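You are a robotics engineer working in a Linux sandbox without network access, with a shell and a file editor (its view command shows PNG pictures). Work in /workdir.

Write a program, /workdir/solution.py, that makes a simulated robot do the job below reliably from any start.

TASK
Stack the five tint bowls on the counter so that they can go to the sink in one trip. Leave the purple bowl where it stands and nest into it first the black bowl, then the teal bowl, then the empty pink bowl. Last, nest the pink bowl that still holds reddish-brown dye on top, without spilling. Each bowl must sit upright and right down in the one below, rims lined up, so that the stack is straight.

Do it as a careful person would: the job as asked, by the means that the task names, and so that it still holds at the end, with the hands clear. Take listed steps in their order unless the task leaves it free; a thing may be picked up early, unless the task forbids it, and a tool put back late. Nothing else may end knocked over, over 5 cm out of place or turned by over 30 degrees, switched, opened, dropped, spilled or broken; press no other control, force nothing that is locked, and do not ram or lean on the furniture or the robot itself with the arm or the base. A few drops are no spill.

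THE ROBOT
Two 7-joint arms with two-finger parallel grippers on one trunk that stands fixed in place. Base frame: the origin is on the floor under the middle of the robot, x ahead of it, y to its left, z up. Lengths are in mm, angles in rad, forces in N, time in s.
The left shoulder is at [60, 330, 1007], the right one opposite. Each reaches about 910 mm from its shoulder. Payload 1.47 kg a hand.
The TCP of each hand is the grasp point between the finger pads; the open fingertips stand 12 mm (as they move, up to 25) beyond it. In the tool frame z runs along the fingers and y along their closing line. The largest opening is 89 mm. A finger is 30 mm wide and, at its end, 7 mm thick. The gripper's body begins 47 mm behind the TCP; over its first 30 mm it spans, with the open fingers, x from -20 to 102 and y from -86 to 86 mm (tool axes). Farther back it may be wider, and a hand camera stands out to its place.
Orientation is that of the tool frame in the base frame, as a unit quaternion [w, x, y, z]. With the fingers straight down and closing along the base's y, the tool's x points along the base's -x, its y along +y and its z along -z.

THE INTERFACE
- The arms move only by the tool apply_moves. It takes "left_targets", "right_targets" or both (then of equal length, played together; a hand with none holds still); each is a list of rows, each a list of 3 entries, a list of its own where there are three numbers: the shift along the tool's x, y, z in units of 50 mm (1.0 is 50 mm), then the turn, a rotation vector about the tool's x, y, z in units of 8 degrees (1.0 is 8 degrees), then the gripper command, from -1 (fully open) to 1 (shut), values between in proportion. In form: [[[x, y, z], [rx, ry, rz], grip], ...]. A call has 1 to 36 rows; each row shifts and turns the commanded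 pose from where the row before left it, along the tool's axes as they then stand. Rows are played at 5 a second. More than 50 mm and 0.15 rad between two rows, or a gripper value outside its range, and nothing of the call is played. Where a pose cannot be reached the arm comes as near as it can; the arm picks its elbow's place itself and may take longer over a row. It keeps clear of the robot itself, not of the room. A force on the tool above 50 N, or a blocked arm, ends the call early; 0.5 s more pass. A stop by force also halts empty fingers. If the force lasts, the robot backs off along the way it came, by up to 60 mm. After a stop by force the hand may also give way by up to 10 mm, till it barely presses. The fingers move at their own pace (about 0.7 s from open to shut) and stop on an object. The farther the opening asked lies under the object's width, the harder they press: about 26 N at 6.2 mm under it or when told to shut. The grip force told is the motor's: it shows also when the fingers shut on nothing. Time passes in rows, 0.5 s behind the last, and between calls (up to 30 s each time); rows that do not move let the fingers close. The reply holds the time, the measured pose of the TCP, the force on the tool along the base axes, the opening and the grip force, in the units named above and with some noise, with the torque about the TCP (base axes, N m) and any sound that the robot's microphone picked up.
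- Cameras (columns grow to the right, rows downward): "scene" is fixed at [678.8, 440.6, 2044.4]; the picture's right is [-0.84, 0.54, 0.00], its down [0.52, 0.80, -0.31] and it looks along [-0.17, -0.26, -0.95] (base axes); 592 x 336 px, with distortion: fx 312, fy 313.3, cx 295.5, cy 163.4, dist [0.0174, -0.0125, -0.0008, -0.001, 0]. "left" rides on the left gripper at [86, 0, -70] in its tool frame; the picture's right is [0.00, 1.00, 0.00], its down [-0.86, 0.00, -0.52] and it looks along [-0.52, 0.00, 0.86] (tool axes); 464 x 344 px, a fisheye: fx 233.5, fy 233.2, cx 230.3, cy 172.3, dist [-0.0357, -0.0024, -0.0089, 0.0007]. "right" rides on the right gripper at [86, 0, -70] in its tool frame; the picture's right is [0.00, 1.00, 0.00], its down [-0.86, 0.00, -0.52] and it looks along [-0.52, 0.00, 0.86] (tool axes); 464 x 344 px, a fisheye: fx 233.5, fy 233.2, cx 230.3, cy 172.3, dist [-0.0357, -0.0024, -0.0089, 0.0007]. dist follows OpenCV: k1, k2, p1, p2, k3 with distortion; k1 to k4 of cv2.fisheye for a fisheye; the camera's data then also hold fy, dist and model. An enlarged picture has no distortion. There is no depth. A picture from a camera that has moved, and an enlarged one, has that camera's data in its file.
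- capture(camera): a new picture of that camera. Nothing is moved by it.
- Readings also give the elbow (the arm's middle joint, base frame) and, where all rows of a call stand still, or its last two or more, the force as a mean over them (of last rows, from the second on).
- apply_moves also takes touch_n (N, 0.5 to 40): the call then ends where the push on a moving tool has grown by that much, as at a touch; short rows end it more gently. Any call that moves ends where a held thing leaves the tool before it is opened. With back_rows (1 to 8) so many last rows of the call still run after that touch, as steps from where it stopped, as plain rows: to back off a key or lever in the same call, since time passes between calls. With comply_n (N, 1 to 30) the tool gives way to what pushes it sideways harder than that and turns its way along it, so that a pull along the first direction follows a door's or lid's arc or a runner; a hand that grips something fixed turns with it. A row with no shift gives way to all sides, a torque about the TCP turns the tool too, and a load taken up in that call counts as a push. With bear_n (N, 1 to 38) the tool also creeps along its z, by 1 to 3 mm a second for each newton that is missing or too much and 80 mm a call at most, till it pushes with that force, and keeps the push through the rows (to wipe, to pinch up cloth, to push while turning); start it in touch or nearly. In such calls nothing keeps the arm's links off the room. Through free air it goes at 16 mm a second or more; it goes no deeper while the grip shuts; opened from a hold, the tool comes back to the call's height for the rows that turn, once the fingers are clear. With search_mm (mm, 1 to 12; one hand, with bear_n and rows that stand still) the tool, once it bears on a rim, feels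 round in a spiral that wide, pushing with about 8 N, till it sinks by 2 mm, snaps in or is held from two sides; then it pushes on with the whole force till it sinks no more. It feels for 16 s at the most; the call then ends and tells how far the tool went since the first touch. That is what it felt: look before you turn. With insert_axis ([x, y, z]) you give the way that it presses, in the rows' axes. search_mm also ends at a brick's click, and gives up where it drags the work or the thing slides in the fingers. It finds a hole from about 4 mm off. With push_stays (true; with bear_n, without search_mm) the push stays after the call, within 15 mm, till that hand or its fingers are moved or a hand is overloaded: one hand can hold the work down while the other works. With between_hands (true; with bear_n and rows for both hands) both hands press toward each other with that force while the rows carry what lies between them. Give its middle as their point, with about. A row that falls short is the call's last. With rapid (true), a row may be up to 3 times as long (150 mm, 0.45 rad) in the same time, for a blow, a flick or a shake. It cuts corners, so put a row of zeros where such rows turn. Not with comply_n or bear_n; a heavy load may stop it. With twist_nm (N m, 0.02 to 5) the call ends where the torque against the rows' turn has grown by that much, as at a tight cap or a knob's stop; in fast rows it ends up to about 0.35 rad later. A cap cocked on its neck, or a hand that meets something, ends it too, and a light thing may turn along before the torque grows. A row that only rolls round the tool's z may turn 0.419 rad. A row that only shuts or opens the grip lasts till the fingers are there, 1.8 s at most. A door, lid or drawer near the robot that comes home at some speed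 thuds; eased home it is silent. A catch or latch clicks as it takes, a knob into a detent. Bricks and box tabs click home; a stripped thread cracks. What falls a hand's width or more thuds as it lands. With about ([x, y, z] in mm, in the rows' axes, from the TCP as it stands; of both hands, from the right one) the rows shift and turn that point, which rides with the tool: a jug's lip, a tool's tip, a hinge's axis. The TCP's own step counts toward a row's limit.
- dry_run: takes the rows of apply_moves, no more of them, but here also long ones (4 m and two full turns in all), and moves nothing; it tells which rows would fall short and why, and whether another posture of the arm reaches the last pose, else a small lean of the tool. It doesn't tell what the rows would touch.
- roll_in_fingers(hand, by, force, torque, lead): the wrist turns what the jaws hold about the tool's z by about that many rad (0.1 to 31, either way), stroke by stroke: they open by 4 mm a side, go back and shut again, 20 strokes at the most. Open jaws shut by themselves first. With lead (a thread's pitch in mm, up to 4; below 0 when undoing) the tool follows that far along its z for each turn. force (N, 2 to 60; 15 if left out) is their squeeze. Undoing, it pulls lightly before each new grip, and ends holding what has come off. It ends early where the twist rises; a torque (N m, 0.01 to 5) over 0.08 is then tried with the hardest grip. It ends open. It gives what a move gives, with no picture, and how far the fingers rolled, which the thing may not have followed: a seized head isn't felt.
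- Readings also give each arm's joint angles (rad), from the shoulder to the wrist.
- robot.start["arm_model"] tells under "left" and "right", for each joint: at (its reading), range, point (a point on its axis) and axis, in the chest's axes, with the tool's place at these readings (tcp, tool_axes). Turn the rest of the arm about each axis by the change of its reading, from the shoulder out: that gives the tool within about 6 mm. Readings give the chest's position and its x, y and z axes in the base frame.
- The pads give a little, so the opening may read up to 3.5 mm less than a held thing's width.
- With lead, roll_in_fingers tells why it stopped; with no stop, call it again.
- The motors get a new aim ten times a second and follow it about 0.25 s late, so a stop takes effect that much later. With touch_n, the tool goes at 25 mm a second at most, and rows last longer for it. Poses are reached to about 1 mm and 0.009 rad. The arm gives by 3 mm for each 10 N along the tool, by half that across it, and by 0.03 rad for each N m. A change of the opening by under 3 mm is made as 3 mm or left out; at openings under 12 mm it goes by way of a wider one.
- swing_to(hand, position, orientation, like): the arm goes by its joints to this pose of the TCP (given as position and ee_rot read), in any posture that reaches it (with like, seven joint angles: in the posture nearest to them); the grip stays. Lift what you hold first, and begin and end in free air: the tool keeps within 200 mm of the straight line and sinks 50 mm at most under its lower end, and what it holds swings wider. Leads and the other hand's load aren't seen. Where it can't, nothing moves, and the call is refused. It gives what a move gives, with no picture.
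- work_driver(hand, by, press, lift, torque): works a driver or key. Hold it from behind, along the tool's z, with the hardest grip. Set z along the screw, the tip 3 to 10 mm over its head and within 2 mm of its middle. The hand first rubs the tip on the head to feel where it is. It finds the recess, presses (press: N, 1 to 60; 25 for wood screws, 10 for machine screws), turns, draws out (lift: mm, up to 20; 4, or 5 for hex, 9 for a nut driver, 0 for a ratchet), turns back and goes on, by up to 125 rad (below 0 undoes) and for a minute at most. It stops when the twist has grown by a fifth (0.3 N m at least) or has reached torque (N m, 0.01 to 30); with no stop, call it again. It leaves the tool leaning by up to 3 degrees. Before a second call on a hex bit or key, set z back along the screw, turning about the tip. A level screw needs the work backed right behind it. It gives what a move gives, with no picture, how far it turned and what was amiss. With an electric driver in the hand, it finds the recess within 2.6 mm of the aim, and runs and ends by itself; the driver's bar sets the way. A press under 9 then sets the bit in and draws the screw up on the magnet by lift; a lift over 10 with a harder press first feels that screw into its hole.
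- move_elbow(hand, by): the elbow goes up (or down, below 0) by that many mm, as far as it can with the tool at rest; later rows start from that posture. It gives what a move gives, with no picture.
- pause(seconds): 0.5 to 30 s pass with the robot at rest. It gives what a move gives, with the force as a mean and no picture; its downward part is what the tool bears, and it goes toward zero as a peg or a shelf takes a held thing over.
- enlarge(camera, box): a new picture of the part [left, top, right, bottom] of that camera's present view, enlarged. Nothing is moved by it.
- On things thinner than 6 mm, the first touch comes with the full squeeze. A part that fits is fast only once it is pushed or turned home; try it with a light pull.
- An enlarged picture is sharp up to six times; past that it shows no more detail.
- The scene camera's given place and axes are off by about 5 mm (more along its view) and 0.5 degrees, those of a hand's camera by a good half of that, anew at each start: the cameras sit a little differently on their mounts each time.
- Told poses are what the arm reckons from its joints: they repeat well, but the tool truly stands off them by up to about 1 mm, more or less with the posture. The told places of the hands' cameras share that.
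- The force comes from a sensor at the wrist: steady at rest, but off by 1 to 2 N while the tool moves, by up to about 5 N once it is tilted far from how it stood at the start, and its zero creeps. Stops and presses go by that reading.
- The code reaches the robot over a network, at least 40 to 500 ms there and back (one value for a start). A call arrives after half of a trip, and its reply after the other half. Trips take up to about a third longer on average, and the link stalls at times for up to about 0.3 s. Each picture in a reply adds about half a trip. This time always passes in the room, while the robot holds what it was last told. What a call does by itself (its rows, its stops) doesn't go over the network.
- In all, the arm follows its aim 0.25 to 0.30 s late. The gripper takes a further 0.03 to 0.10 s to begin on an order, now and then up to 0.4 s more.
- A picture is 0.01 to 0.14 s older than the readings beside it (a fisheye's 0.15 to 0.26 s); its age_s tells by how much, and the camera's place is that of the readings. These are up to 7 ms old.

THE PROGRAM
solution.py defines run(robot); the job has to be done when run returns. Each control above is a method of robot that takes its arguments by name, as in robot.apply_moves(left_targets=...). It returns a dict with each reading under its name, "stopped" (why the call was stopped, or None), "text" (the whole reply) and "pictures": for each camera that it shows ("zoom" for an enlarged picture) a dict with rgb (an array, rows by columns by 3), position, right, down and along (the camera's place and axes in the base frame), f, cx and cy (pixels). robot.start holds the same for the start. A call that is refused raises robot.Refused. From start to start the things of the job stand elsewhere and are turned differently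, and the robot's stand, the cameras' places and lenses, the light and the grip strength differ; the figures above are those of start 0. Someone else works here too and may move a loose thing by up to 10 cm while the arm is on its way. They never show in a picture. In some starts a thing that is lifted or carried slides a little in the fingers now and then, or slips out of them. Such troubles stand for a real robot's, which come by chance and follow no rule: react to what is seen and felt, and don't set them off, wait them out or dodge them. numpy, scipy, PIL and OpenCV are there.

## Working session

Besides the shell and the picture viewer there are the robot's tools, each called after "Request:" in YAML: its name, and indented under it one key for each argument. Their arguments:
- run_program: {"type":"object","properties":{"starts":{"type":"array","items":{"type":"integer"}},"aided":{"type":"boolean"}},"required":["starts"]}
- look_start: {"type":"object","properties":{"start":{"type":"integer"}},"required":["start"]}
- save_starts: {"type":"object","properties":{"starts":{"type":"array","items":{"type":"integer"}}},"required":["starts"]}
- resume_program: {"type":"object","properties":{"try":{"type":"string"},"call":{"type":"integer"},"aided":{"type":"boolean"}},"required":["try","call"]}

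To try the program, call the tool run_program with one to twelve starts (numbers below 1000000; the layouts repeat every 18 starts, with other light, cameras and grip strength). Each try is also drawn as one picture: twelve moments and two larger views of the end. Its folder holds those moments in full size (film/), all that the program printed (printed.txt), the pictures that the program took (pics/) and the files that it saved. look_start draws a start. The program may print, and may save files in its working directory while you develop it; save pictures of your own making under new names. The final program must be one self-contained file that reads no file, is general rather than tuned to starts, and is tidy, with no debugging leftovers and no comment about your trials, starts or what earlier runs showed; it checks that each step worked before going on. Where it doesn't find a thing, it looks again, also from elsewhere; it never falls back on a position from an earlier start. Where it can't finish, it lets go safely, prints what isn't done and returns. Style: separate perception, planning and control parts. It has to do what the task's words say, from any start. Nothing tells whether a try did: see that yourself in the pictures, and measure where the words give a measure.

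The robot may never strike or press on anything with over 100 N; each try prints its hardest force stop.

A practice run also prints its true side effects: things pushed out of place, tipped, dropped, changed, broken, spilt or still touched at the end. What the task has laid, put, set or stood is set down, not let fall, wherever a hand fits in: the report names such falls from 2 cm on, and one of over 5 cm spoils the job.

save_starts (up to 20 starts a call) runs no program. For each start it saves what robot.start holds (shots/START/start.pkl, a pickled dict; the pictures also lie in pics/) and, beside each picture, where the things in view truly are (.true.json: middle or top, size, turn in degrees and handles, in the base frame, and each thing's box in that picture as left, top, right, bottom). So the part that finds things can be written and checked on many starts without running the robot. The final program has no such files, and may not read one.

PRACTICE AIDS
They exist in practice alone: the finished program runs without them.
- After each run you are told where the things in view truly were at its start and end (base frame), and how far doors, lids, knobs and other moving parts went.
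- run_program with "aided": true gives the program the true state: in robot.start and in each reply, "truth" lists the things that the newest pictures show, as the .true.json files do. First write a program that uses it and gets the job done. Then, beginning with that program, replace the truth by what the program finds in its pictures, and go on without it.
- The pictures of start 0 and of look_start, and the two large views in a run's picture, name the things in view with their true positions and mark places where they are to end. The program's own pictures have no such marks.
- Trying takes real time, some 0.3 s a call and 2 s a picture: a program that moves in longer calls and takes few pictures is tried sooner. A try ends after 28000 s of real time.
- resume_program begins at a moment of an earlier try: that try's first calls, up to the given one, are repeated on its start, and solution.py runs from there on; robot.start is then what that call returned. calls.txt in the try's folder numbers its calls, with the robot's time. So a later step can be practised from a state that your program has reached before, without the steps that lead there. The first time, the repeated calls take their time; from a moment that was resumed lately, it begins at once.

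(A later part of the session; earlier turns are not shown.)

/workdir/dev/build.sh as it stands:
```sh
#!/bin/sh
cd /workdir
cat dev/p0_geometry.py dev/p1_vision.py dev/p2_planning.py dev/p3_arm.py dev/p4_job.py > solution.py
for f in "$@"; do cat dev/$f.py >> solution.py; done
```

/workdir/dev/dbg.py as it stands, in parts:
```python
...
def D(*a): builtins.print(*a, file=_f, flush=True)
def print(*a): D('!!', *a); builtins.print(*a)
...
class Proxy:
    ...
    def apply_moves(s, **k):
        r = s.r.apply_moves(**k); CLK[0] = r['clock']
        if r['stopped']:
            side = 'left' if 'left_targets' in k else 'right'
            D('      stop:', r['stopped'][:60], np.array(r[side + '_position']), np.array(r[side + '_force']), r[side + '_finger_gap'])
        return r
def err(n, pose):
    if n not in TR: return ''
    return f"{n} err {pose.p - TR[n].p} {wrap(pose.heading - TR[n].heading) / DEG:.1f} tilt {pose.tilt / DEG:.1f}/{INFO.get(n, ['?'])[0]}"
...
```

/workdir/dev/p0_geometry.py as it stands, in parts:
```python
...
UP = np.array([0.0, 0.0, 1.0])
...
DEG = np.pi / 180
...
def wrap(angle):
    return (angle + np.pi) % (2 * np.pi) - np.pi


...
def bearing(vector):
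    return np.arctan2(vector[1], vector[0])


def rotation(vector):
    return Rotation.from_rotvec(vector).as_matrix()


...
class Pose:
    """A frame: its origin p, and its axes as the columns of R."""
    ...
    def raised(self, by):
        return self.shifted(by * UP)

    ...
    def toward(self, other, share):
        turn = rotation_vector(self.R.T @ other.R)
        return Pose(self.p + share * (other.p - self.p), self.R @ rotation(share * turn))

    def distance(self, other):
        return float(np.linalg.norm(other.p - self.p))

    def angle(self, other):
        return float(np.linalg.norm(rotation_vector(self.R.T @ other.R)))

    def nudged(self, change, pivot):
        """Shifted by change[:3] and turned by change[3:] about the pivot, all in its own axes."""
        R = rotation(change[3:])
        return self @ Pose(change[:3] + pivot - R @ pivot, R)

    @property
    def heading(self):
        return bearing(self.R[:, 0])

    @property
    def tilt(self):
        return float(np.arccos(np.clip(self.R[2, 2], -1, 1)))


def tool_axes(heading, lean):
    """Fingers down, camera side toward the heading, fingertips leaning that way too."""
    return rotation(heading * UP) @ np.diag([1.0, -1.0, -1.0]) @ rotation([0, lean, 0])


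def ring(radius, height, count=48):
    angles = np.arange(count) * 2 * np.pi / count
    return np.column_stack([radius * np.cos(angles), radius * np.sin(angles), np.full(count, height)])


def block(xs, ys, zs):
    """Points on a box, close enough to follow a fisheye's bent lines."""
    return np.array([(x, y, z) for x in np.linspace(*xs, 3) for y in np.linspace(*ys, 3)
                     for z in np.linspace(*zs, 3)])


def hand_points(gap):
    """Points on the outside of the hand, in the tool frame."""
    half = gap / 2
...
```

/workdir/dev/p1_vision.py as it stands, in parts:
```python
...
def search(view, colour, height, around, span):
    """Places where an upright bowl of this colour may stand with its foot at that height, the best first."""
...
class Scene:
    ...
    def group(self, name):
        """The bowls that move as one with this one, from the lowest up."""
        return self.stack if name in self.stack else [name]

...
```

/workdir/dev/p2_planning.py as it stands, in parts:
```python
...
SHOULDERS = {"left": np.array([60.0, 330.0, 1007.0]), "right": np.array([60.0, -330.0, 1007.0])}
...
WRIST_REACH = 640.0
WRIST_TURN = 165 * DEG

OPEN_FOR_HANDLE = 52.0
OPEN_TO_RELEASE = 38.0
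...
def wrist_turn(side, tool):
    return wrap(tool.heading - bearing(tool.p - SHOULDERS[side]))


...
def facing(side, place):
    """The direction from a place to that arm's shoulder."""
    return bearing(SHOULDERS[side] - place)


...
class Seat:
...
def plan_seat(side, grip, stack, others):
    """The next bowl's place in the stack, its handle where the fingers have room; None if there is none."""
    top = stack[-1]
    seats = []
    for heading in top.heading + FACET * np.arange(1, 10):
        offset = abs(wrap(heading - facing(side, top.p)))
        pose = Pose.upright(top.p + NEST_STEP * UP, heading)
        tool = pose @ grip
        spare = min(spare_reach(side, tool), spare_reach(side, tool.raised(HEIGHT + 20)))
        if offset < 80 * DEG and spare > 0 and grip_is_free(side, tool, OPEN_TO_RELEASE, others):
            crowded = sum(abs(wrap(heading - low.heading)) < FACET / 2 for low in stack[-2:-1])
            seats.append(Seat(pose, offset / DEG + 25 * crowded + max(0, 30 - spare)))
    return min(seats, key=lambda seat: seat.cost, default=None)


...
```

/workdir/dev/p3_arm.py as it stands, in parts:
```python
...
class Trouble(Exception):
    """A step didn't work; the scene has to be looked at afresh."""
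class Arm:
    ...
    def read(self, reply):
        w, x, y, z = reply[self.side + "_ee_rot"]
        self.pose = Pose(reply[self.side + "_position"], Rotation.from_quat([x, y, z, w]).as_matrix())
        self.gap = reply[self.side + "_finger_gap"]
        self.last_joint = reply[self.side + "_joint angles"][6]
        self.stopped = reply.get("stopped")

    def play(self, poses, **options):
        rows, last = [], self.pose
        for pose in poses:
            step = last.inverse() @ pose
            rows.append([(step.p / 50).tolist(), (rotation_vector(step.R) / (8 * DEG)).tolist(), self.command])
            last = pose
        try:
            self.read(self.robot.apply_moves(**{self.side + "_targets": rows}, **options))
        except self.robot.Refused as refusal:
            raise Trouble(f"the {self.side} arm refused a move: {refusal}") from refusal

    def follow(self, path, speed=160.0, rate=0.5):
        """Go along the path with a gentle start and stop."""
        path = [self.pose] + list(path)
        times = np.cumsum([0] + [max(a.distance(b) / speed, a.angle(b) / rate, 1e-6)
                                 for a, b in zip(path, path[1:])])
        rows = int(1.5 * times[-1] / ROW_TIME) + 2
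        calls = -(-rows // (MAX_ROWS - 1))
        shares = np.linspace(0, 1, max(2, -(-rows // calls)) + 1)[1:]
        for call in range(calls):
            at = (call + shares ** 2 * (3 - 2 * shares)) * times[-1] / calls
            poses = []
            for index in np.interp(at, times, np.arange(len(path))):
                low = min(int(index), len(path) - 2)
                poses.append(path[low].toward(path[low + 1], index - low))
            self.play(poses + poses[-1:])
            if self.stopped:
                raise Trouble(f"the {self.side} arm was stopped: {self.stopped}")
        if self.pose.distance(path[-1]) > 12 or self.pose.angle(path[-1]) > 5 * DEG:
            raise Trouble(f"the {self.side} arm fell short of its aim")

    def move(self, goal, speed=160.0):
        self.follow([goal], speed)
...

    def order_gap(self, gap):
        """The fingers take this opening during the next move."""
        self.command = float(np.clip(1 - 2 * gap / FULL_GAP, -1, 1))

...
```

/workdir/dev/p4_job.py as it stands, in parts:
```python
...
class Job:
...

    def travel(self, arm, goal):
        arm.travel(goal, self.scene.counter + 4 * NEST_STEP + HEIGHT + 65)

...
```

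```bash
cd /workdir; cat > dev/ed.py <<'E'
def sub(path, old, new):
    s=open(path).read(); assert s.count(old)==1,(path,old,s.count(old)); open(path,'w').write(s.replace(old,new))
G,V,P,A,J=[f'/workdir/dev/{n}.py' for n in('p0_geometry','p1_vision','p2_planning','p3_arm','p4_job')]
E
python3 - <<'E'
import sys; sys.path.insert(0,'/workdir/dev')
from ed import *
sub(A,'''        self.last_joint = reply[self.side + "_joint angles"][6]
        self.stopped = reply.get("stopped")
''','''        self.joints = np.array(reply[self.side + "_joint angles"])
        self.stopped = reply.get("stopped")

    def call(self, control, **arguments):
        try:
            self.read(control(**arguments))
        except self.robot.Refused as refusal:
            raise Trouble(f"the {self.side} arm refused a move: {refusal}") from refusal

    def expect(self, pose):
        if self.stopped:
            raise Trouble(f"the {self.side} arm was stopped: {self.stopped}")
        if self.pose.distance(pose) > 12 or self.pose.angle(pose) > 5 * DEG:
            raise Trouble(f"the {self.side} arm fell short of its aim")
''')
sub(A,'''        try:
            self.read(self.robot.apply_moves(**{self.side + "_targets": rows}, **options))
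        except self.robot.Refused as refusal:
            raise Trouble(f"the {self.side} arm refused a move: {refusal}") from refusal

    def follow''','''        self.call(self.robot.apply_moves, **{self.side + "_targets": rows}, **options)

    def follow''')
sub(A,'''            if self.stopped:
                raise Trouble(f"the {self.side} arm was stopped: {self.stopped}")
        if self.pose.distance(path[-1]) > 12 or self.pose.angle(path[-1]) > 5 * DEG:
            raise Trouble(f"the {self.side} arm fell short of its aim")

    def move''','''            self.expect(poses[-1])

    def move''')
s=open(A).read()
a=s.index('    def travel(self'); b=s.index('    def order_gap')
s=s[:a]+'''    @property
    def twisted(self):
        """Whether the wrist has flipped over, or a joint that rolls has wound far round."""
        return self.joints[5] < 0 or abs(self.joints[0:5:2]).max() > 2.0

    def unwind(self, safe_height):
        """Lift the empty hand, and swing the arm into its plainest posture."""
        if self.pose.p[2] < safe_height - 5:
            with suppress(Trouble):
                self.move(self.pose.raised(safe_height - self.pose.p[2]))
        if self.pose.p[2] < safe_height - 30:
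            self.move(Pose([SHOULDERS[self.side][0] + 380, self.pose.p[1], safe_height], self.pose.R))
        ready = ready_pose(self.side, safe_height)
        x, y, z, w = Rotation.from_matrix(ready.R).as_quat()
        self.call(self.robot.swing_to, hand=self.side, position=ready.p.tolist(), orientation=[w, x, y, z],
                  like=READY_JOINTS)
        self.expect(ready)

    def travel(self, goal, safe_height):
        """Take the empty hand to a pose, by way of the plainest posture if the present one doesn't serve."""
        if not self.twisted:
            with suppress(Trouble):
                return self.follow(travel_path(self.side, self.pose, self.joints, goal, safe_height), 220.0)
        self.unwind(safe_height)
        self.follow(travel_path(self.side, self.pose, self.joints, goal, safe_height), 220.0)

'''+s[b:]
open(A,'w').write(s)
s=open(P).read()
s+='''

def ready_pose(side, safe_height):
    """High before the shoulder, where the arm can take its plainest posture."""
    return Pose([500.0, SHOULDERS[side][1], safe_height + 100], tool_axes(0, 20 * DEG))


def travel_path(side, start, joints, goal, safe_height):
    """Poses for the empty hand, no lower than the safe height, turning the way that the last joint allows."""
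    shoulder = SHOULDERS[side]
    wound = bearing(start.p - shoulder) + joints[6] * np.sign(shoulder[1])
    first = wound + wrap(start.heading - wound)
    last = bearing(goal.p - shoulder) + wrist_turn(side, goal)
    leans = [Pose(pose.p, rotation(-pose.heading * UP) @ pose.R) for pose in (start, goal)]
    path = []
    for share in np.linspace(0, 1, 25):
        lean = leans[0].toward(leans[1], share)
        pose = Pose(lean.p, rotation((first + share * (last - first)) * UP) @ lean.R)
        path.append(pose.raised(max(0, safe_height - pose.p[2])))
    return path + [goal]
'''
open(P,'w').write(s)
sub(P,'''WRIST_TURN = 165 * DEG
''','''WRIST_TURN = 165 * DEG
READY_JOINTS = [0.0, -0.3, 0.0, 1.8, 0.0, 1.3, 0.0]
''')
sub(P,'''    """The next bowl's place in the stack, its handle where the fingers have room; None if there is none."""
    top = stack[-1]
    seats = []
''','''    """The next bowl's place in the stack, its handle where the fingers have room; None if there is none.

    Each bowl leans a little toward its handle, so the two arms lay the handles well apart.
    """
    top = stack[-1]
    best = facing(side, top.p) - np.sign(SHOULDERS[side][1]) * 30 * DEG
    seats = []
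''')
sub(P,'''            seats.append(Seat(pose, offset / DEG + 25 * crowded + max(0, 30 - spare)))''','''            seats.append(Seat(pose, abs(wrap(heading - best)) / DEG + 25 * crowded + max(0, 30 - spare)))''')
s=open('/workdir/dev/dbg.py').read()
s=s.replace('''        if r['stopped']:
''','''        side = 'left' if 'left_targets' in k else 'right'; q = np.array(r[side + '_joint angles'])
        if 'out of reach' in r['text']: D('      SHORT', side, q, [l for l in r['text'].split('\\n') if 'out of reach' in l])
        D('      q', side, q, r['clock'])
        if r['stopped']:
''').replace('''def err(n, pose):''','''    def swing_to(s, **k):
        r = s.r.swing_to(**k); CLK[0] = r['clock']; D('      SWING', k['hand'], np.array(r[k['hand'] + '_joint angles']), r['clock']); return r
def err(n, pose):''')
open('/workdir/dev/dbg.py','w').write(s)
E
dev/build.sh; cat dev/t_plan.py | head -50; time python3 dev/t_plan.py 2>&1 | tail -22 | cut -c1-220
```

```text
import json,time,sys
sys.path.insert(0,'.')
from solution import *
def layout(s):
    b={}
    for t in json.load(open(f'shots/{s}/pics/000_scene.true.json'))['things']:
        if 'centre' in t and t['name'].endswith('tint bowl'):
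            c=np.array(t['centre'])-18.5*unit(t['yaw']*DEG)-31*UP; n=t['name'].split()[0]
            if n=='pink' and c[1]<0: n='dye'
            b[n]=Pose.upright(c,t['yaw']*DEG)
        if t['name']=='purple tint bowl' and 'top' in t: b['purple']=Pose.upright(np.array(t['top'])-4*UP,t['yaw']*DEG)
    return b
def plan_all(b):
    st=['purple']; out=[]
    for n,side in [('black','left'),('teal','right'),('pink','left'),('dye','right')]:
        o=f'{n} {b[n].heading/DEG:.0f}:'
        for i in range(5):
            S=[b[k] for k in st]; O=[v for k,v in b.items() if k not in st and k!=n]
            p=plan_pick(side,b[n],S,O)
            if p:
                seat=plan_seat(side,p.grip,S,O).pose; o+=f' pick{np.degrees(np.arccos(-p.grip.R[2,2])):.0f}>{seat.heading/DEG%360:.0f}'
                path=carry_path(b[n],seat,p.grip,S+O,905); m=min(spare_reach(side,q@p.grip) for q in path); o+=f'({m:.0f})'
                b[n]=seat; st.append(n); break
            p=plan_turn(side,b[n],S,O)
            if not p: o+=' NONE'; break
            o+=f' turn{p.angle/DEG:.0f}'; b[n]=Pose.upright(b[n].p,b[n].heading+p.angle)
        else: o+=' NONE'
        out.append(o)
    return ' | '.join(out)
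if __name__=='__main__':
  for s in range(18):
    t0=time.time(); b=layout(s)
    sv=[round(min(spare_reach(side,p) for p in survey_poses(side,b[n].p+60*UP)+lookouts(side,905))) for n,side in(('black','left'),('teal','right'))]
    print(s,plan_all(b),sv,round(time.time()-t0,1))
  for side in SHOULDERS:
    for p in survey_poses(side,np.array([750,SHOULDERS[side][1]*.6,965]))+lookouts(side,905): print(side,p.p.round(),round(wrist_turn(side,p)/DEG),p.apply(hand_points(88))[:,2].min().round())
6 black -94: turn-90 pick45>146(139) | teal -175: pick45>218(91) | pink 99: turn90 pick45>110(22) | dye -163: pick45>218(81) [77, 63] 0.1
7 black 0: turn160 pick45>108(95) | teal 0: turn-160 pick45>252(90) | pink 174: pick45>144(180) | dye -161: pick45>216(174) [156, 158] 0.2
8 black 0: turn140 pick45>144(150) | teal 70: turn130 pick45>216(97) | pink -45: turn-120 pick45>108(24) | dye -156: pick45>252(3) [112, 134] 0.2
9 black -1: turn150 pick45>108(76) | teal -74: turn-90 pick45>252(73) | pink -70: turn-100 pick45>144(163) | dye 85: turn80 pick45>216(160) [141, 129] 0.3
10 black 77: pick34>144(34) | teal -111: pick45>252(111) | pink 0: turn-150 pick45>108(117) | dye 95: pick45>216(134) [195, 153] 0.1
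11 black 0: turn160 pick45>108(107) | teal 104: pick45>252(25) | pink 90: turn90 pick45>144(191) | dye -42: turn-150 pick45>216(185) [166, 147] 0.2
12 black 6: turn140 pick45>144(198) | teal -73: turn-90 pick45>252(55) | pink 125: pick45>108(70) | dye -36: turn-140 pick45>216(123) [118, 84] 0.2
13 black 0: turn150 pick45>144(203) | teal -3: turn-150 pick45>252(44) | pink 45: turn150 pick45>108(67) | dye -148: pick45>216(104) [155, 169] 0.2
14 black -11: turn160 pick45>126(145) | teal -167: pick45>234(119) | pink -81: pick45>126(86) | dye -162: pick45>234(109) [178, 95] 0.1
15 black 19: turn150 pick45>137(285) | teal 0: turn-150 pick45>245(209) | pink 66: turn130 pick45>101(157) | dye -90: pick45>245(73) [205, 205] 0.3
16 black 164: pick45>108(178) | teal -1: turn-160 pick45>252(172) | pink -101: pick45>144(178) | dye -118: pick45>216(160) [186, 205] 0.1
17 black 16: turn150 pick45>127(177) | teal 10: turn-160 pick45>235(165) | pink 101: pick45>127(52) | dye -180: pick45>235(153) [176, 173] 0.2
left [ 687.  217. 1113.] 62 1068.0
left [ 669.  213. 1034.] 0 1005.0
left [ 685.  204. 1113.] -62 1068.0
left [ 559.  185. 1180.] 0 1151.0
left [ 556.  410. 1180.] 0 1151.0
right [ 687. -217. 1113.] -62 1068.0
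right [ 669. -213. 1034.] 0 1005.0
right [ 685. -204. 1113.] 62 1068.0
right [ 559. -185. 1180.] 0 1151.0
right [ 556. -410. 1180.] 0 1151.0
real	0m4.375s
user	0m4.436s
sys	0m0.089s
```

```bash
cd /workdir; sed -i 's/25 \* crowded + max(0, 30 - spare)/25 * crowded + max(0, 70 - spare)/' dev/p2_planning.py; dev/build.sh; python3 dev/t_plan.py 2>&1 | head -18 | cut -c1-200; dev/build.sh dbg
```

```text
0 black 0: turn150 pick45>144(247) | teal 14: turn-150 pick45>252(91) | pink 82: turn120 pick45>108(113) | dye 92: pick45>216(111) [193, 205] 0.2
1 black -86: turn-100 pick45>144(226) | teal -136: pick45>252(102) | pink -44: turn-120 pick45>108(108) | dye -88: pick25>216(29) [169, 174] 0.2
2 black 0: turn150 pick45>144(198) | teal -10: turn-150 pick45>252(74) | pink 139: pick45>108(80) | dye -107: pick45>216(62) [157, 141] 0.1
3 black 99: pick45>128(117) | teal -23: turn-150 pick45>236(164) | pink -72: pick45>128(69) | dye -34: turn-150 pick45>236(152) [160, 205] 0.2
4 black -2: turn150 pick45>144(161) | teal 0: turn-140 pick45>216(125) | pink -46: turn-120 pick45>144(151) | dye 166: pick45>216(115) [160, 109] 0.2
5 black 36: turn140 pick45>108(79) | teal 165: pick45>252(70) | pink 77: turn120 pick45>144(170) | dye -25: turn-150 pick45>216(152) [196, 112] 0.2
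6 black -94: turn-90 pick45>146(139) | teal -175: pick45>218(91) | pink 99: turn90 pick45>146(130) | dye -163: pick45>218(81) [77, 63] 0.1
7 black 0: turn160 pick45>108(95) | teal 0: turn-160 pick45>252(90) | pink 174: pick45>144(180) | dye -161: pick45>216(174) [156, 158] 0.2
8 black 0: turn140 pick45>144(150) | teal 70: turn130 pick45>216(97) | pink -45: turn-120 pick45>144(140) | dye -156: pick45>216(87) [112, 134] 0.2
9 black -1: turn150 pick45>108(76) | teal -74: turn-90 pick45>252(73) | pink -70: turn-100 pick45>144(163) | dye 85: turn80 pick45>216(160) [141, 129] 0.2
10 black 77: pick34>144(34) | teal -111: pick45>252(111) | pink 0: turn-150 pick45>108(117) | dye 95: pick45>216(134) [195, 153] 0.1
11 black 0: turn160 pick45>108(107) | teal 104: pick45>252(25) | pink 90: turn90 pick45>144(191) | dye -42: turn-150 pick45>216(185) [166, 147] 0.2
12 black 6: turn140 pick45>144(198) | teal -73: turn-90 pick45>216(133) | pink 125: pick45>108(70) | dye -36: turn-140 pick45>252(45) [118, 84] 0.2
13 black 0: turn150 pick45>144(203) | teal -3: turn-150 pick45>216(114) | pink 45: turn150 pick45>108(67) | dye -148: pick45>252(35) [155, 169] 0.2
14 black -11: turn160 pick45>126(145) | teal -167: pick45>234(119) | pink -81: pick45>126(86) | dye -162: pick45>234(109) [178, 95] 0.1
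15 black 19: turn150 pick45>137(285) | teal 0: turn-150 pick45>245(209) | pink 66: turn130 pick45>101(157) | dye -90: pick45>245(73) [205, 205] 0.2
16 black 164: pick45>108(178) | teal -1: turn-160 pick45>252(172) | pink -101: pick45>144(178) | dye -118: pick45>216(160) [186, 205] 0.1
17 black 16: turn150 pick45>127(177) | teal 10: turn-160 pick45>235(165) | pink 101: pick45>127(52) | dye -180: pick45>235(153) [176, 173] 0.2
```

Request:
run_program:
  starts: [0,13,6,8]
  aided: true

```text
start 0: the program ran to its end; ended at 366 s after 199 calls; force stops 0; side effects: none; picture: runs/013_start0/film.png
truly, at the start (base frame, mm): black tint bowl middle [649.0, 304.0, 936.0], turned 0.0 degrees; purple tint bowl top [690.0, 124.0, 909.0], turned 0.0 degrees; teal tint bowl middle [575.0, -101.0, 936.0], turned 14.0 degrees; black bowl top [630.0, 304.0, 909.0], turned 0.0 degrees; pink tint bowl middle [602.0, 541.0, 936.0], turned 82.0 degrees; teal bowl top [557.0, -106.0, 909.0], turned 14.0 degrees; pink tint bowl middle [589.0, -340.0, 936.0], turned 92.0 degrees; pink tint bowl top [599.0, 523.0, 909.0], turned 82.0 degrees
truly, at the end (base frame, mm): black tint bowl middle [674.0, 138.0, 949.0], turned 143.0 degrees; teal tint bowl middle [682.0, 109.0, 963.0], turned -109.0 degrees; black bowl top [689.0, 126.0, 923.0], turned 143.0 degrees; pink tint bowl middle [683.0, 144.0, 978.0], turned 107.0 degrees; teal bowl top [689.0, 127.0, 937.0], turned -109.0 degrees; pink tint bowl middle [682.0, 108.0, 992.0], turned -109.0 degrees; pink tint bowl top [688.0, 127.0, 951.0], turned 107.0 degrees; second purple clip jaw middle [800.0, 444.0, 917.0], turned to -0.0 degrees (shut 0.0, open 28.0); purple sectioning clip middle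 [799.0, 442.0, 910.0], turned -110.0 degrees; measuring beaker middle [830.0, 560.0, 955.0], turned -90.0 degrees; black tint brush middle [819.0, -251.0, 908.0], turned -86.0 degrees; foil drawer middle [688.0, -163.0, 770.0], slid to 0.0 (shut 0.0, open 352.0); first purple clip jaw middle [830.0, 303.0, 917.0], turned to -0.0 degrees (shut 0.0, open 28.0); purple sectioning clip middle [830.0, 302.0, 910.0], turned -80.0 degrees; top roller drawer middle [686.0, 687.0, 757.0], slid to 0.0 (shut 0.0, open 352.0); tint drawer middle [688.0, 262.0, 770.0], slid to 0.0 (shut 0.0, open 352.0)
truly, parts that move: foil drawer slides from 0 (shut) to 352 (open) mm: 0 at the start, 0 to 0 on the way, 0 at the end; second purple clip jaw turns from 0 (shut) to 28 (open) degrees: -0 at the start, -0 to -0 on the way, -0 at the end; first purple clip jaw turns from 0 (shut) to 28 (open) degrees: -0 at the start, -0 to -0 on the way, -0 at the end; tint drawer slides from 0 (shut) to 352 (open) mm: 0 at the start, 0 to 0 on the way, 0 at the end; top roller drawer slides from 0 (shut) to 352 (open) mm: 0 at the start, 0 to 0 on the way, 0 at the end; color mixer start button slides from 0 (shut) to 3 (open) mm: -0 at the start, -0 to -0 on the way, -0 at the end; color scale tare button slides from 0 (shut) to 2 (open) mm: -0 at the start, -0 to -0 on the way, -0 at the end; color mixer whisk turns from 0 (shut) to 360 (open) degrees: -0 at the start, -0 to -0 on the way, -0 at the end
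The five bowls are stacked.

start 13: the program ran to its end; ended at 414 s after 200 calls; force stops 0; side effects: none; picture: runs/013_start13/film.png
truly, at the start (base frame, mm): black tint bowl middle [699.0, 311.0, 936.0], turned 0.0 degrees; purple tint bowl top [740.0, 131.0, 909.0], turned 0.0 degrees; teal tint bowl middle [615.0, -57.0, 936.0], turned -3.0 degrees; black bowl top [680.0, 311.0, 909.0], turned 0.0 degrees; pink tint bowl middle [679.0, 553.0, 936.0], turned 45.0 degrees; teal bowl top [597.0, -56.0, 909.0], turned -3.0 degrees; pink tint bowl middle [710.0, -338.0, 936.0], turned -148.0 degrees; pink tint bowl top [666.0, 540.0, 909.0], turned 45.0 degrees
truly, at the end (base frame, mm): black tint bowl middle [726.0, 143.0, 949.0], turned 143.0 degrees; teal tint bowl middle [734.0, 114.0, 963.0], turned -109.0 degrees; black bowl top [741.0, 132.0, 923.0], turned 143.0 degrees; pink tint bowl middle [735.0, 149.0, 978.0], turned 107.0 degrees; teal bowl top [741.0, 132.0, 937.0], turned -109.0 degrees; pink tint bowl middle [725.0, 121.0, 992.0], turned -146.0 degrees; pink tint bowl top [740.0, 131.0, 951.0], turned 107.0 degrees; second purple clip jaw middle [850.0, 450.0, 917.0], turned to -0.0 degrees (shut 0.0, open 28.0); purple sectioning clip middle [849.0, 448.0, 910.0], turned -110.0 degrees; foil drawer middle [738.0, -163.0, 770.0], slid to 0.0 (shut 0.0, open 352.0); measuring beaker middle [880.0, 560.0, 955.0], turned -90.0 degrees; black tint brush middle [869.0, -244.0, 908.0], turned -86.0 degrees
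truly, parts that move: foil drawer slides from 0 (shut) to 352 (open) mm: 0 at the start, 0 to 0 on the way, 0 at the end; first purple clip jaw turns from 0 (shut) to 28 (open) degrees: -0 at the start, -0 to -0 on the way, -0 at the end; second purple clip jaw turns from 0 (shut) to 28 (open) degrees: -0 at the start, -0 to -0 on the way, -0 at the end; tint drawer slides from 0 (shut) to 352 (open) mm: 0 at the start, 0 to 0 on the way, 0 at the end; color mixer start button slides from 0 (shut) to 3 (open) mm: -0 at the start, -0 to -0 on the way, -0 at the end; color scale tare button slides from 0 (shut) to 2 (open) mm: -0 at the start, -0 to -0 on the way, -0 at the end; top roller drawer slides from 0 (shut) to 352 (open) mm: 0 at the start, 0 to 0 on the way, 0 at the end; color mixer whisk turns from 0 (shut) to 360 (open) degrees: -0 at the start, -0 to -0 on the way, -0 at the end
The five bowls are stacked.

start 6: the program ran to its end; ended at 398 s after 187 calls; force stops 0; side effects: none; picture: runs/013_start6/film.png
truly, at the start (base frame, mm): black tint bowl middle [772.0, 246.0, 936.0], turned -94.0 degrees; purple tint bowl top [802.0, 65.0, 909.0], turned -178.0 degrees; teal tint bowl middle [747.0, -136.0, 936.0], turned -175.0 degrees; black bowl top [773.0, 264.0, 909.0], turned -94.0 degrees; pink tint bowl middle [661.0, 462.0, 936.0], turned 99.0 degrees; teal bowl top [765.0, -134.0, 909.0], turned -175.0 degrees; pink tint bowl middle [749.0, -402.0, 936.0], turned -163.0 degrees; pink tint bowl top [664.0, 444.0, 909.0], turned 99.0 degrees
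truly, at the end (base frame, mm): black tint bowl middle [788.0, 77.0, 949.0], turned 146.0 degrees; teal tint bowl middle [788.0, 56.0, 963.0], turned -141.0 degrees; black bowl top [804.0, 67.0, 923.0], turned 146.0 degrees; pink tint bowl middle [786.0, 77.0, 977.0], turned 147.0 degrees; teal bowl top [804.0, 67.0, 937.0], turned -141.0 degrees; pink tint bowl middle [787.0, 55.0, 992.0], turned -141.0 degrees; pink tint bowl top [803.0, 68.0, 951.0], turned 147.0 degrees; second purple clip jaw middle [900.0, 397.0, 917.0], turned to -0.0 degrees (shut 0.0, open 28.0); purple sectioning clip middle [899.0, 395.0, 910.0], turned -110.0 degrees
truly, parts that move: first purple clip jaw turns from 0 (shut) to 28 (open) degrees: -0 at the start, -0 to -0 on the way, -0 at the end; second purple clip jaw turns from 0 (shut) to 28 (open) degrees: -0 at the start, -0 to -0 on the way, -0 at the end; tint drawer slides from 0 (shut) to 352 (open) mm: 0 at the start, 0 to 0 on the way, 0 at the end; color mixer whisk turns from 0 (shut) to 360 (open) degrees: -0 at the start, -0 to -0 on the way, -0 at the end; color mixer start button slides from 0 (shut) to 3 (open) mm: -0 at the start, -0 to -0 on the way, -0 at the end; foil drawer slides from 0 (shut) to 352 (open) mm: 0 at the start, 0 to 0 on the way, 0 at the end; color scale tare button slides from 0 (shut) to 2 (open) mm: -0 at the start, -0 to -0 on the way, -0 at the end; top roller drawer slides from 0 (shut) to 352 (open) mm: 0 at the start, 0 to 0 on the way, 0 at the end
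The five bowls are stacked.

start 8: the program ran to its end; ended at 388 s after 198 calls; force stops 0; side effects: none; picture: runs/013_start8/film.png
truly, at the start (base frame, mm): black tint bowl middle [749.0, 260.0, 936.0], turned 0.0 degrees; purple tint bowl top [790.0, 80.0, 909.0], turned 0.0 degrees; teal tint bowl middle [682.0, -115.0, 936.0], turned 70.0 degrees; black bowl top [730.0, 260.0, 909.0], turned 0.0 degrees; pink tint bowl middle [750.0, 516.0, 936.0], turned -45.0 degrees; teal bowl top [676.0, -132.0, 909.0], turned 70.0 degrees; pink tint bowl middle [756.0, -363.0, 936.0], turned -156.0 degrees; pink tint bowl top [737.0, 529.0, 909.0], turned -45.0 degrees
truly, at the end (base frame, mm): black tint bowl middle [776.0, 94.0, 949.0], turned 143.0 degrees; teal tint bowl middle [775.0, 72.0, 964.0], turned -145.0 degrees; pink tint bowl middle [776.0, 94.0, 978.0], turned 142.0 degrees; teal bowl top [790.0, 83.0, 937.0], turned -145.0 degrees; pink tint bowl middle [775.0, 72.0, 992.0], turned -145.0 degrees; pink tint bowl top [790.0, 83.0, 951.0], turned 142.0 degrees; second purple clip jaw middle [900.0, 399.0, 917.0], turned to -0.0 degrees (shut 0.0, open 28.0); purple sectioning clip middle [899.0, 397.0, 910.0], turned -110.0 degrees; foil drawer middle [788.0, -163.0, 770.0], slid to 0.0 (shut 0.0, open 352.0)
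truly, parts that move: foil drawer slides from 0 (shut) to 352 (open) mm: 0 at the start, 0 to 0 on the way, 0 at the end; first purple clip jaw turns from 0 (shut) to 28 (open) degrees: -0 at the start, -0 to -0 on the way, -0 at the end; second purple clip jaw turns from 0 (shut) to 28 (open) degrees: -0 at the start, -0 to -0 on the way, -0 at the end; tint drawer slides from 0 (shut) to 352 (open) mm: 0 at the start, 0 to 0 on the way, 0 at the end; color mixer start button slides from 0 (shut) to 3 (open) mm: -0 at the start, -0 to -0 on the way, -0 at the end; color scale tare button slides from 0 (shut) to 2 (open) mm: -0 at the start, -0 to -0 on the way, -0 at the end; top roller drawer slides from 0 (shut) to 352 (open) mm: 0 at the start, 0 to 0 on the way, 0 at the end; top perm drawer slides from 0 (shut) to 352 (open) mm: 0 at the start, 0 to 0 on the way, 0 at the end
The five bowls are stacked.
```

```bash
cd /workdir; cat > dev/sum.sh <<'E'
for d in runs/$1_start*; do echo "== $d"; grep -E "SLID|Trying|Not done|NOT|MOVED|SHORT|SWING|Trace|left the" $d/dbg.txt | cut -c1-150; grep STACK $d/dbg.txt | tail -1; done
E
sh dev/sum.sh 013; python3 - <<'E'
import re,glob,numpy as np
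for f in sorted(glob.glob('/workdir/runs/013_*/dbg.txt')):
    Q=[[float(x) for x in re.search(r'\[(.*)\]',l).group(1).split()] for l in open(f) if l.startswith('      q ')]
    Q=np.array(Q); print(f[-20:],Q.min(0),Q.max(0))
E
```

```text
== runs/013_start0
      SWING left [ 0.  -0.4 -0.   1.9 -0.   1.3 -0. ] 142.7
   hold SLID teal err [-1.5 -2.9 -2.7] 0.1 tilt 3.5/4 lean 48.2 z 82.5
      SHORT right [ 0.6  0.9 -0.2  0.7  2.5 -1.7 -1.5] ['right hand out of reach, approached as far as the arm can: row 12 (row 12: joint 6 at its end
      SWING right [ 0.  -0.4 -0.   1.9 -0.   1.3  0. ] 313.0
   hold SLID dye err [-0.7  0.3 -2.3] -0.4 tilt 2.0/3 lean 47.2 z -23.1
   hold SLID dye err [-1.2 -1.1 -3.3] -0.3 tilt 3.4/5 lean 50.3 z -16.0
   hold SLID dye err [-2.5 -0.5  0. ] -0.5 tilt 4.7/3 lean 55.4 z 71.3
   hold SLID dye err [-0.2  0.4  0.1] 0.0 tilt 1.6/1 lean 53.8 z 20.3
   STACK [('purple', [0.0, 0.0, 0.0], 0), ('black', [-0.2, -0.1, 13.0], 0), ('teal', [-1.0, -0.5, 27.0], 2), ('pink', [-0.6, -0.7, 42.0], 2), ('dye', [-1.0, -1.5, 56.0], 1)]
== runs/013_start13
      SWING left [ 0.  -0.4 -0.   1.9  0.   1.3 -0. ] 117.1
   hold SLID pink err [-1.9 -0.8 -2. ] 0.2 tilt 2.6/3 lean 47.6 z -11.6
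   hold SLID pink err [-1.8  0.3 -2.4] -0.3 tilt 2.0/3 lean 49.6 z -5.0
      SWING left [ 0.  -0.4 -0.   1.9 -0.   1.3  0. ] 353.3
   hold SLID dye err [-3.6 -0.2 -2. ] 1.4 tilt 6.9/7 lean 51.8 z -34.1
   STACK [('purple', [0.0, 0.0, 0.0], 0), ('black', [-0.2, -0.1, 13.0], 1), ('teal', [-1.0, -0.5, 27.0], 3), ('pink', [-0.6, -0.7, 42.0], 1), ('dye', [-0.7, -0.7, 56.0], 1)]
== runs/013_start6
      SWING left [-0.  -0.4  0.   1.9  0.   1.3  0. ] 122.4
      SWING right [-0.  -0.4  0.   1.9  0.   1.3 -0. ] 183.2
      SWING right [-0.  -0.4  0.   1.9  0.   1.3 -0. ] 340.7
   STACK [('purple', [0.0, 0.0, 0.0], 0), ('black', [0.3, -0.3, 13.0], 2), ('teal', [-0.6, 0.6, 27.0], 3), ('pink', [-1.5, -0.1, 41.0], 3), ('dye', [-1.6, -0.4, 56.0], 1)]
== runs/013_start8
      SWING left [ 0.  -0.4 -0.   1.9  0.   1.3  0. ] 158.7
      SWING right [-0.  -0.4  0.   1.9 -0.   1.3  0. ] 200.6
   hold SLID teal err [-0.8 -0.7 -1.8] -0.5 tilt 2.4/3 lean 47.4 z 4.3
      MOVED? pink left [-3.8 -2.7  0. ] 0 pink err [ 0.1  0.2 -1.6] 4.8 tilt 0.0/0
      SHORT left [-3.1 -1.1  1.6  1.   1.5  1.9 -0. ] ['left hand out of reach, approached as far as the arm can: row 3 (row 3: joint 1 at its end (1 
      SWING left [-0.  -0.4  0.   1.9 -0.   1.3  0. ] 293.7
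   hold SLID pink err [-4.7  1.9 -4.4] -0.1 tilt 10.0/11 lean 54.7 z -12.9
   hold SLID pink err [ 1.5  1.8 -2.7] 0.1 tilt 3.2/2 lean 52.8 z 50.9
   STACK [('purple', [0.0, 0.0, 0.0], 0), ('black', [0.8, -0.1, 13.0], 0), ('teal', [0.2, -0.4, 28.0], 0), ('pink', [0.6, -0.4, 42.0], 1), ('dye', [0.2, -0.4, 56.0], 1)]
s/013_start0/dbg.txt [-0.5 -1.5 -2.6  0.7 -1.4 -1.7 -3.1] [2.4 1.2 1.3 2.7 2.5 1.9 3. ]
/013_start13/dbg.txt [-0.8 -1.9 -2.5  1.  -2.8 -0.1 -3. ] [3.1 1.  1.1 2.7 1.6 2.7 3.1]
s/013_start6/dbg.txt [-2.8 -0.9 -0.9  1.  -1.1 -0.1 -2.8] [0.9 1.  2.4 2.8 1.5 1.9 2.7]
s/013_start8/dbg.txt [-3.1 -1.1 -2.4  1.  -0.3 -0.1 -3.1] [2.7 1.  3.  2.7 1.6 2.  2.6]
```

View /workdir/runs/013_start0/film.png

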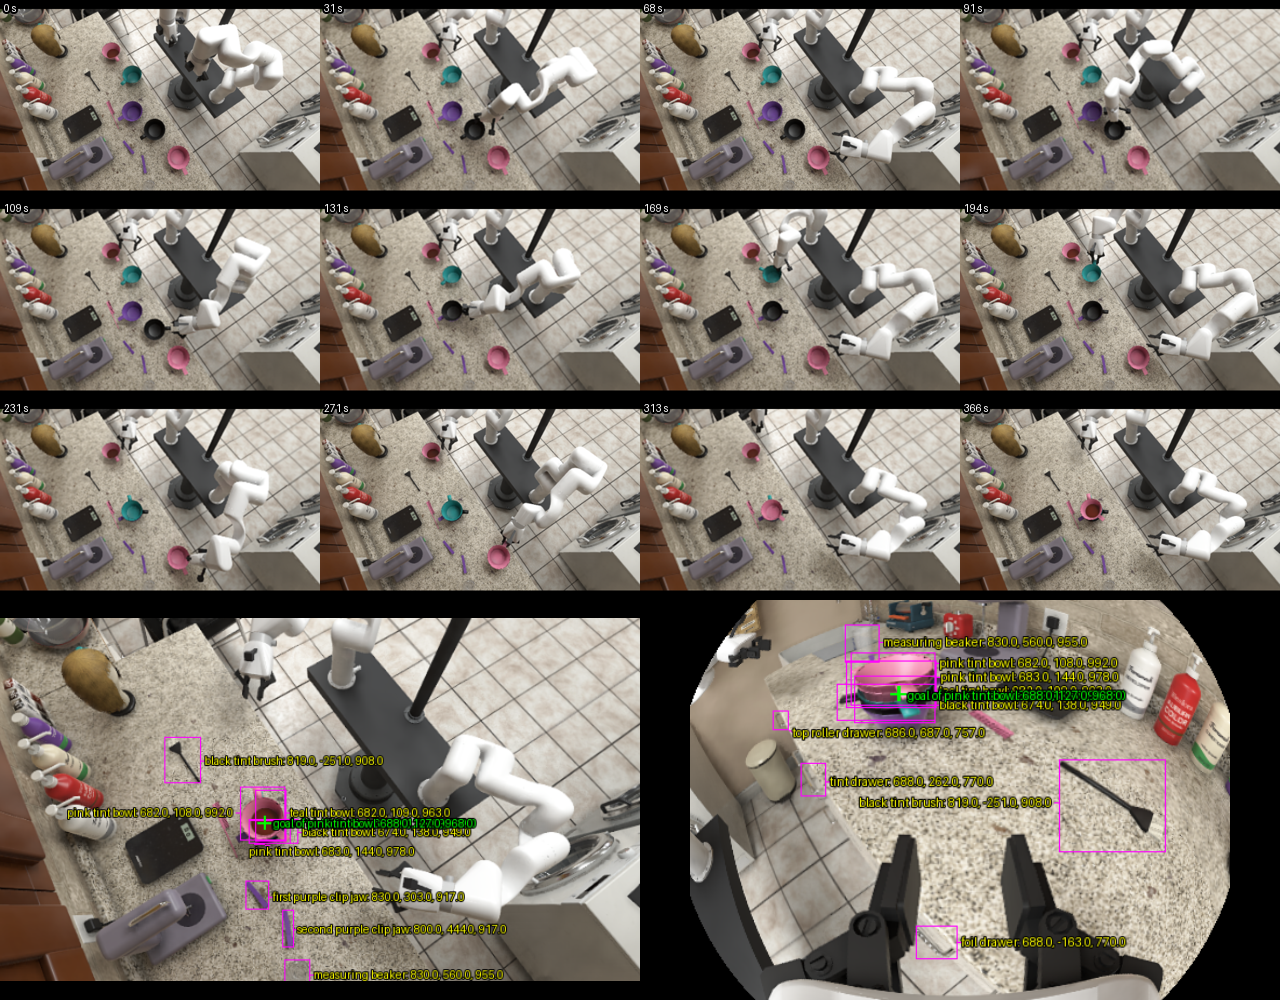

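```bash
cd /workdir; cat > dev/qmargin.py <<'E'
import re,glob,sys,numpy as np
np.set_printoptions(precision=1,suppress=True)
lo=np.array([-3.05,-2.02,-3.05,-.05,-3.05,-1.66,-3.05]); hi=np.array([3.05,2.06,3.05,3.16,3.05,3.1,3.05])
for f in sorted(glob.glob(f'/workdir/runs/{sys.argv[1]}_*/dbg.txt')):
    print(f[-22:]); Q=None
    for l in open(f):
        if l.startswith('=='): tag=l.strip()
        if l.startswith('   approach'): Q=[q]
        if l.startswith('      q '):
            q=[float(x) for x in re.search(r'\[(.*)\]',l).group(1).split()]
            if Q is not None: Q.append(q)
        if Q and l.startswith(('   turned','   in stack','!!')):
            Q=np.array(Q); m=np.minimum(Q-lo,hi-Q).min(0)
            if len(sys.argv)<3 or m.min()<float(sys.argv[2]): print('  ',tag.ljust(28),Q[0],Q[-1],'margin j%d %.1f'%(m.argmin()+1,m.min()))
            Q=None
E
python3 dev/qmargin.py 013
```

```text
uns/013_start0/dbg.txt
   == black left Turn 150 20    [ 0.6  0.7 -1.1  1.5  0.9  1.5 -0.6] [ 1.4  1.2 -1.8  1.7  0.9  1.5  2.3] margin j7 0.8
   == black left Pick 0 45      [ 2.3  0.3 -2.5  2.5  1.3  0.6 -1.7] [ 2.3  0.2 -2.2  2.3  1.2  0.6 -1.4] margin j3 0.4
   == teal right Turn -150 20   [-0.1  0.1  0.3  2.   0.4  1.  -3.1] [-0.   0.5  0.9  1.5 -0.7  1.5  0.5] margin j7 -0.1
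   == teal right Pick 0 45      [ 0.3 -0.3  0.   2.6  1.2  0.4 -1.5] [ 0.2  0.3  0.2  1.7  0.9  0.7 -1.5] margin j4 0.6
   == pink left Turn 120 20     [ 0.   0.2 -0.6  1.9  0.5  1.   0. ] [ 0.2  0.1 -0.3  1.8 -0.3  1.1  3. ] margin j7 0.0
   == pink left Pick 0 45       [ 0.  -0.3 -0.5  2.6 -1.4  0.1  1.3] [ 1.9 -1.1 -1.5  1.7 -0.5  1.  -0.9] margin j4 0.6
   == dye right Pick 0 45       [-0.   0.5  0.6  1.6 -0.9  1.6  2.3] [ 0.8  0.3 -0.6  1.7  1.3  0.9 -1.7] margin j7 0.8
ns/013_start13/dbg.txt
   == black left Turn 150 20    [ 2.4 -0.8 -2.2  1.3 -0.2  1.3  0.1] [ 3.  -1.8 -0.5  1.6 -2.8  2.6  3.1] margin j7 -0.1
   == black left Pick 0 45      [ 0.6 -0.1 -0.7  2.3  1.1  0.4 -1.6] [ 0.6  0.  -0.4  2.2  1.   0.4 -1.3] margin j4 0.9
   == teal right Turn -150 20   [ 0.1  0.3  0.2  1.8  0.3  1.  -3. ] [ 0.6  0.6  0.2  1.2 -0.4  1.5  0.4] margin j7 0.0
   == teal right Pick 0 45      [ 0.4 -0.2  0.   2.6 -0.1 -0.1  0.1] [ 0.9  0.7 -0.8  1.4  1.3  1.1 -1.5] margin j4 0.6
   == pink left Turn 150 20     [-0.1  0.8 -0.8  1.2  0.9  1.6 -0.4] [ 0.8  1.  -1.5  1.4  0.7  1.4  2.5] margin j7 0.5
   == pink left Pick 0 45       [ 2.   0.1 -2.2  2.5  0.4 -0.1 -0.3] [ 2.5 -0.5 -2.4  1.5  0.6  1.1 -1.6] margin j1 0.4
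   == dye right Pick 0 45       [ 0.6  0.2 -0.8  2.1  1.2  0.6 -1.7] [ 1.2  0.3 -0.6  1.9  0.7  0.1 -0.5] margin j4 1.1
uns/013_start6/dbg.txt
   == black left Turn -90 20    [-2.1 -0.9  1.9  1.4  0.7  1.1  2. ] [-2.7 -0.7  2.3  1.2  0.8  1.3  0.2] margin j1 0.3
   == black left Pick 0 45      [ 0.   0.2  0.   2.2 -0.7  0.   0.7] [-0.5  0.3  0.8  2.   0.1  0.2 -0.5] margin j4 1.0
   == teal right Pick 0 45      [ 0.   0.2  0.2  2.  -1.1  0.2  1.1] [-0.3  0.5  0.8  1.7 -0.4  0.3 -0. ] margin j4 1.2
   == pink left Turn 90 20      [-1.3  0.4  1.   1.8 -0.1  0.9  0.6] [-0.8  0.2  0.8  1.9 -0.5  1.   2.7] margin j7 0.3
   == pink left Pick 0 45       [-0.1 -0.1 -0.   2.6  0.3 -0.1 -0.3] [ 0.2  0.2  0.1  1.9  0.6  0.3 -0.8] margin j4 0.6
   == dye right Pick 0 45       [ 0.1  0.2 -0.3  2.   1.2  0.4 -1.5] [ 0.6  0.4 -0.2  1.7  0.6  0.4 -0.7] margin j4 1.2
uns/013_start8/dbg.txt
   == black left Turn 140 20    [ 0.3  0.8 -0.7  1.2  0.8  1.4 -0.2] [ 1.   1.  -1.4  1.2  0.7  1.4  2.6] margin j7 0.4
   == black left Pick 0 45      [ 2.3 -0.2 -2.3  2.1  0.9  0.5 -1.5] [ 2.5 -0.3 -2.2  2.   0.3  0.2 -0.7] margin j1 0.3
   == teal right Turn 130 20    [-1.9 -0.7  2.1  1.4  0.3  1.2 -0.4] [-2.9 -0.4  2.9  1.5  0.5  1.2 -3.1] margin j7 -0.1
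   == teal right Pick 0 45      [ 0.9 -0.  -0.4  2.4  0.9 -0.1 -0.9] [ 0.9  0.4 -0.5  1.8  0.8  0.3 -0.7] margin j4 0.7
   == pink left Turn -120 20    [-2.6 -1.   2.   1.2  0.6  1.3  2.5] [-3.1 -0.9  1.9  1.1  1.2  1.6 -0. ] margin j1 -0.1
   == pink left Pick 0 45       [ 0.   0.1 -0.2  2.2  0.9  0.  -0.9] [ 0.1  0.2  0.1  2.   1.1  0.4 -1.4] margin j4 1.0
   == dye right Pick 0 45       [ 0.5  0.3 -0.7  2.   1.3  0.6 -1.6] [ 1.1  0.4 -0.7  1.7  0.8  0.4 -0.6] margin j4 1.2
```

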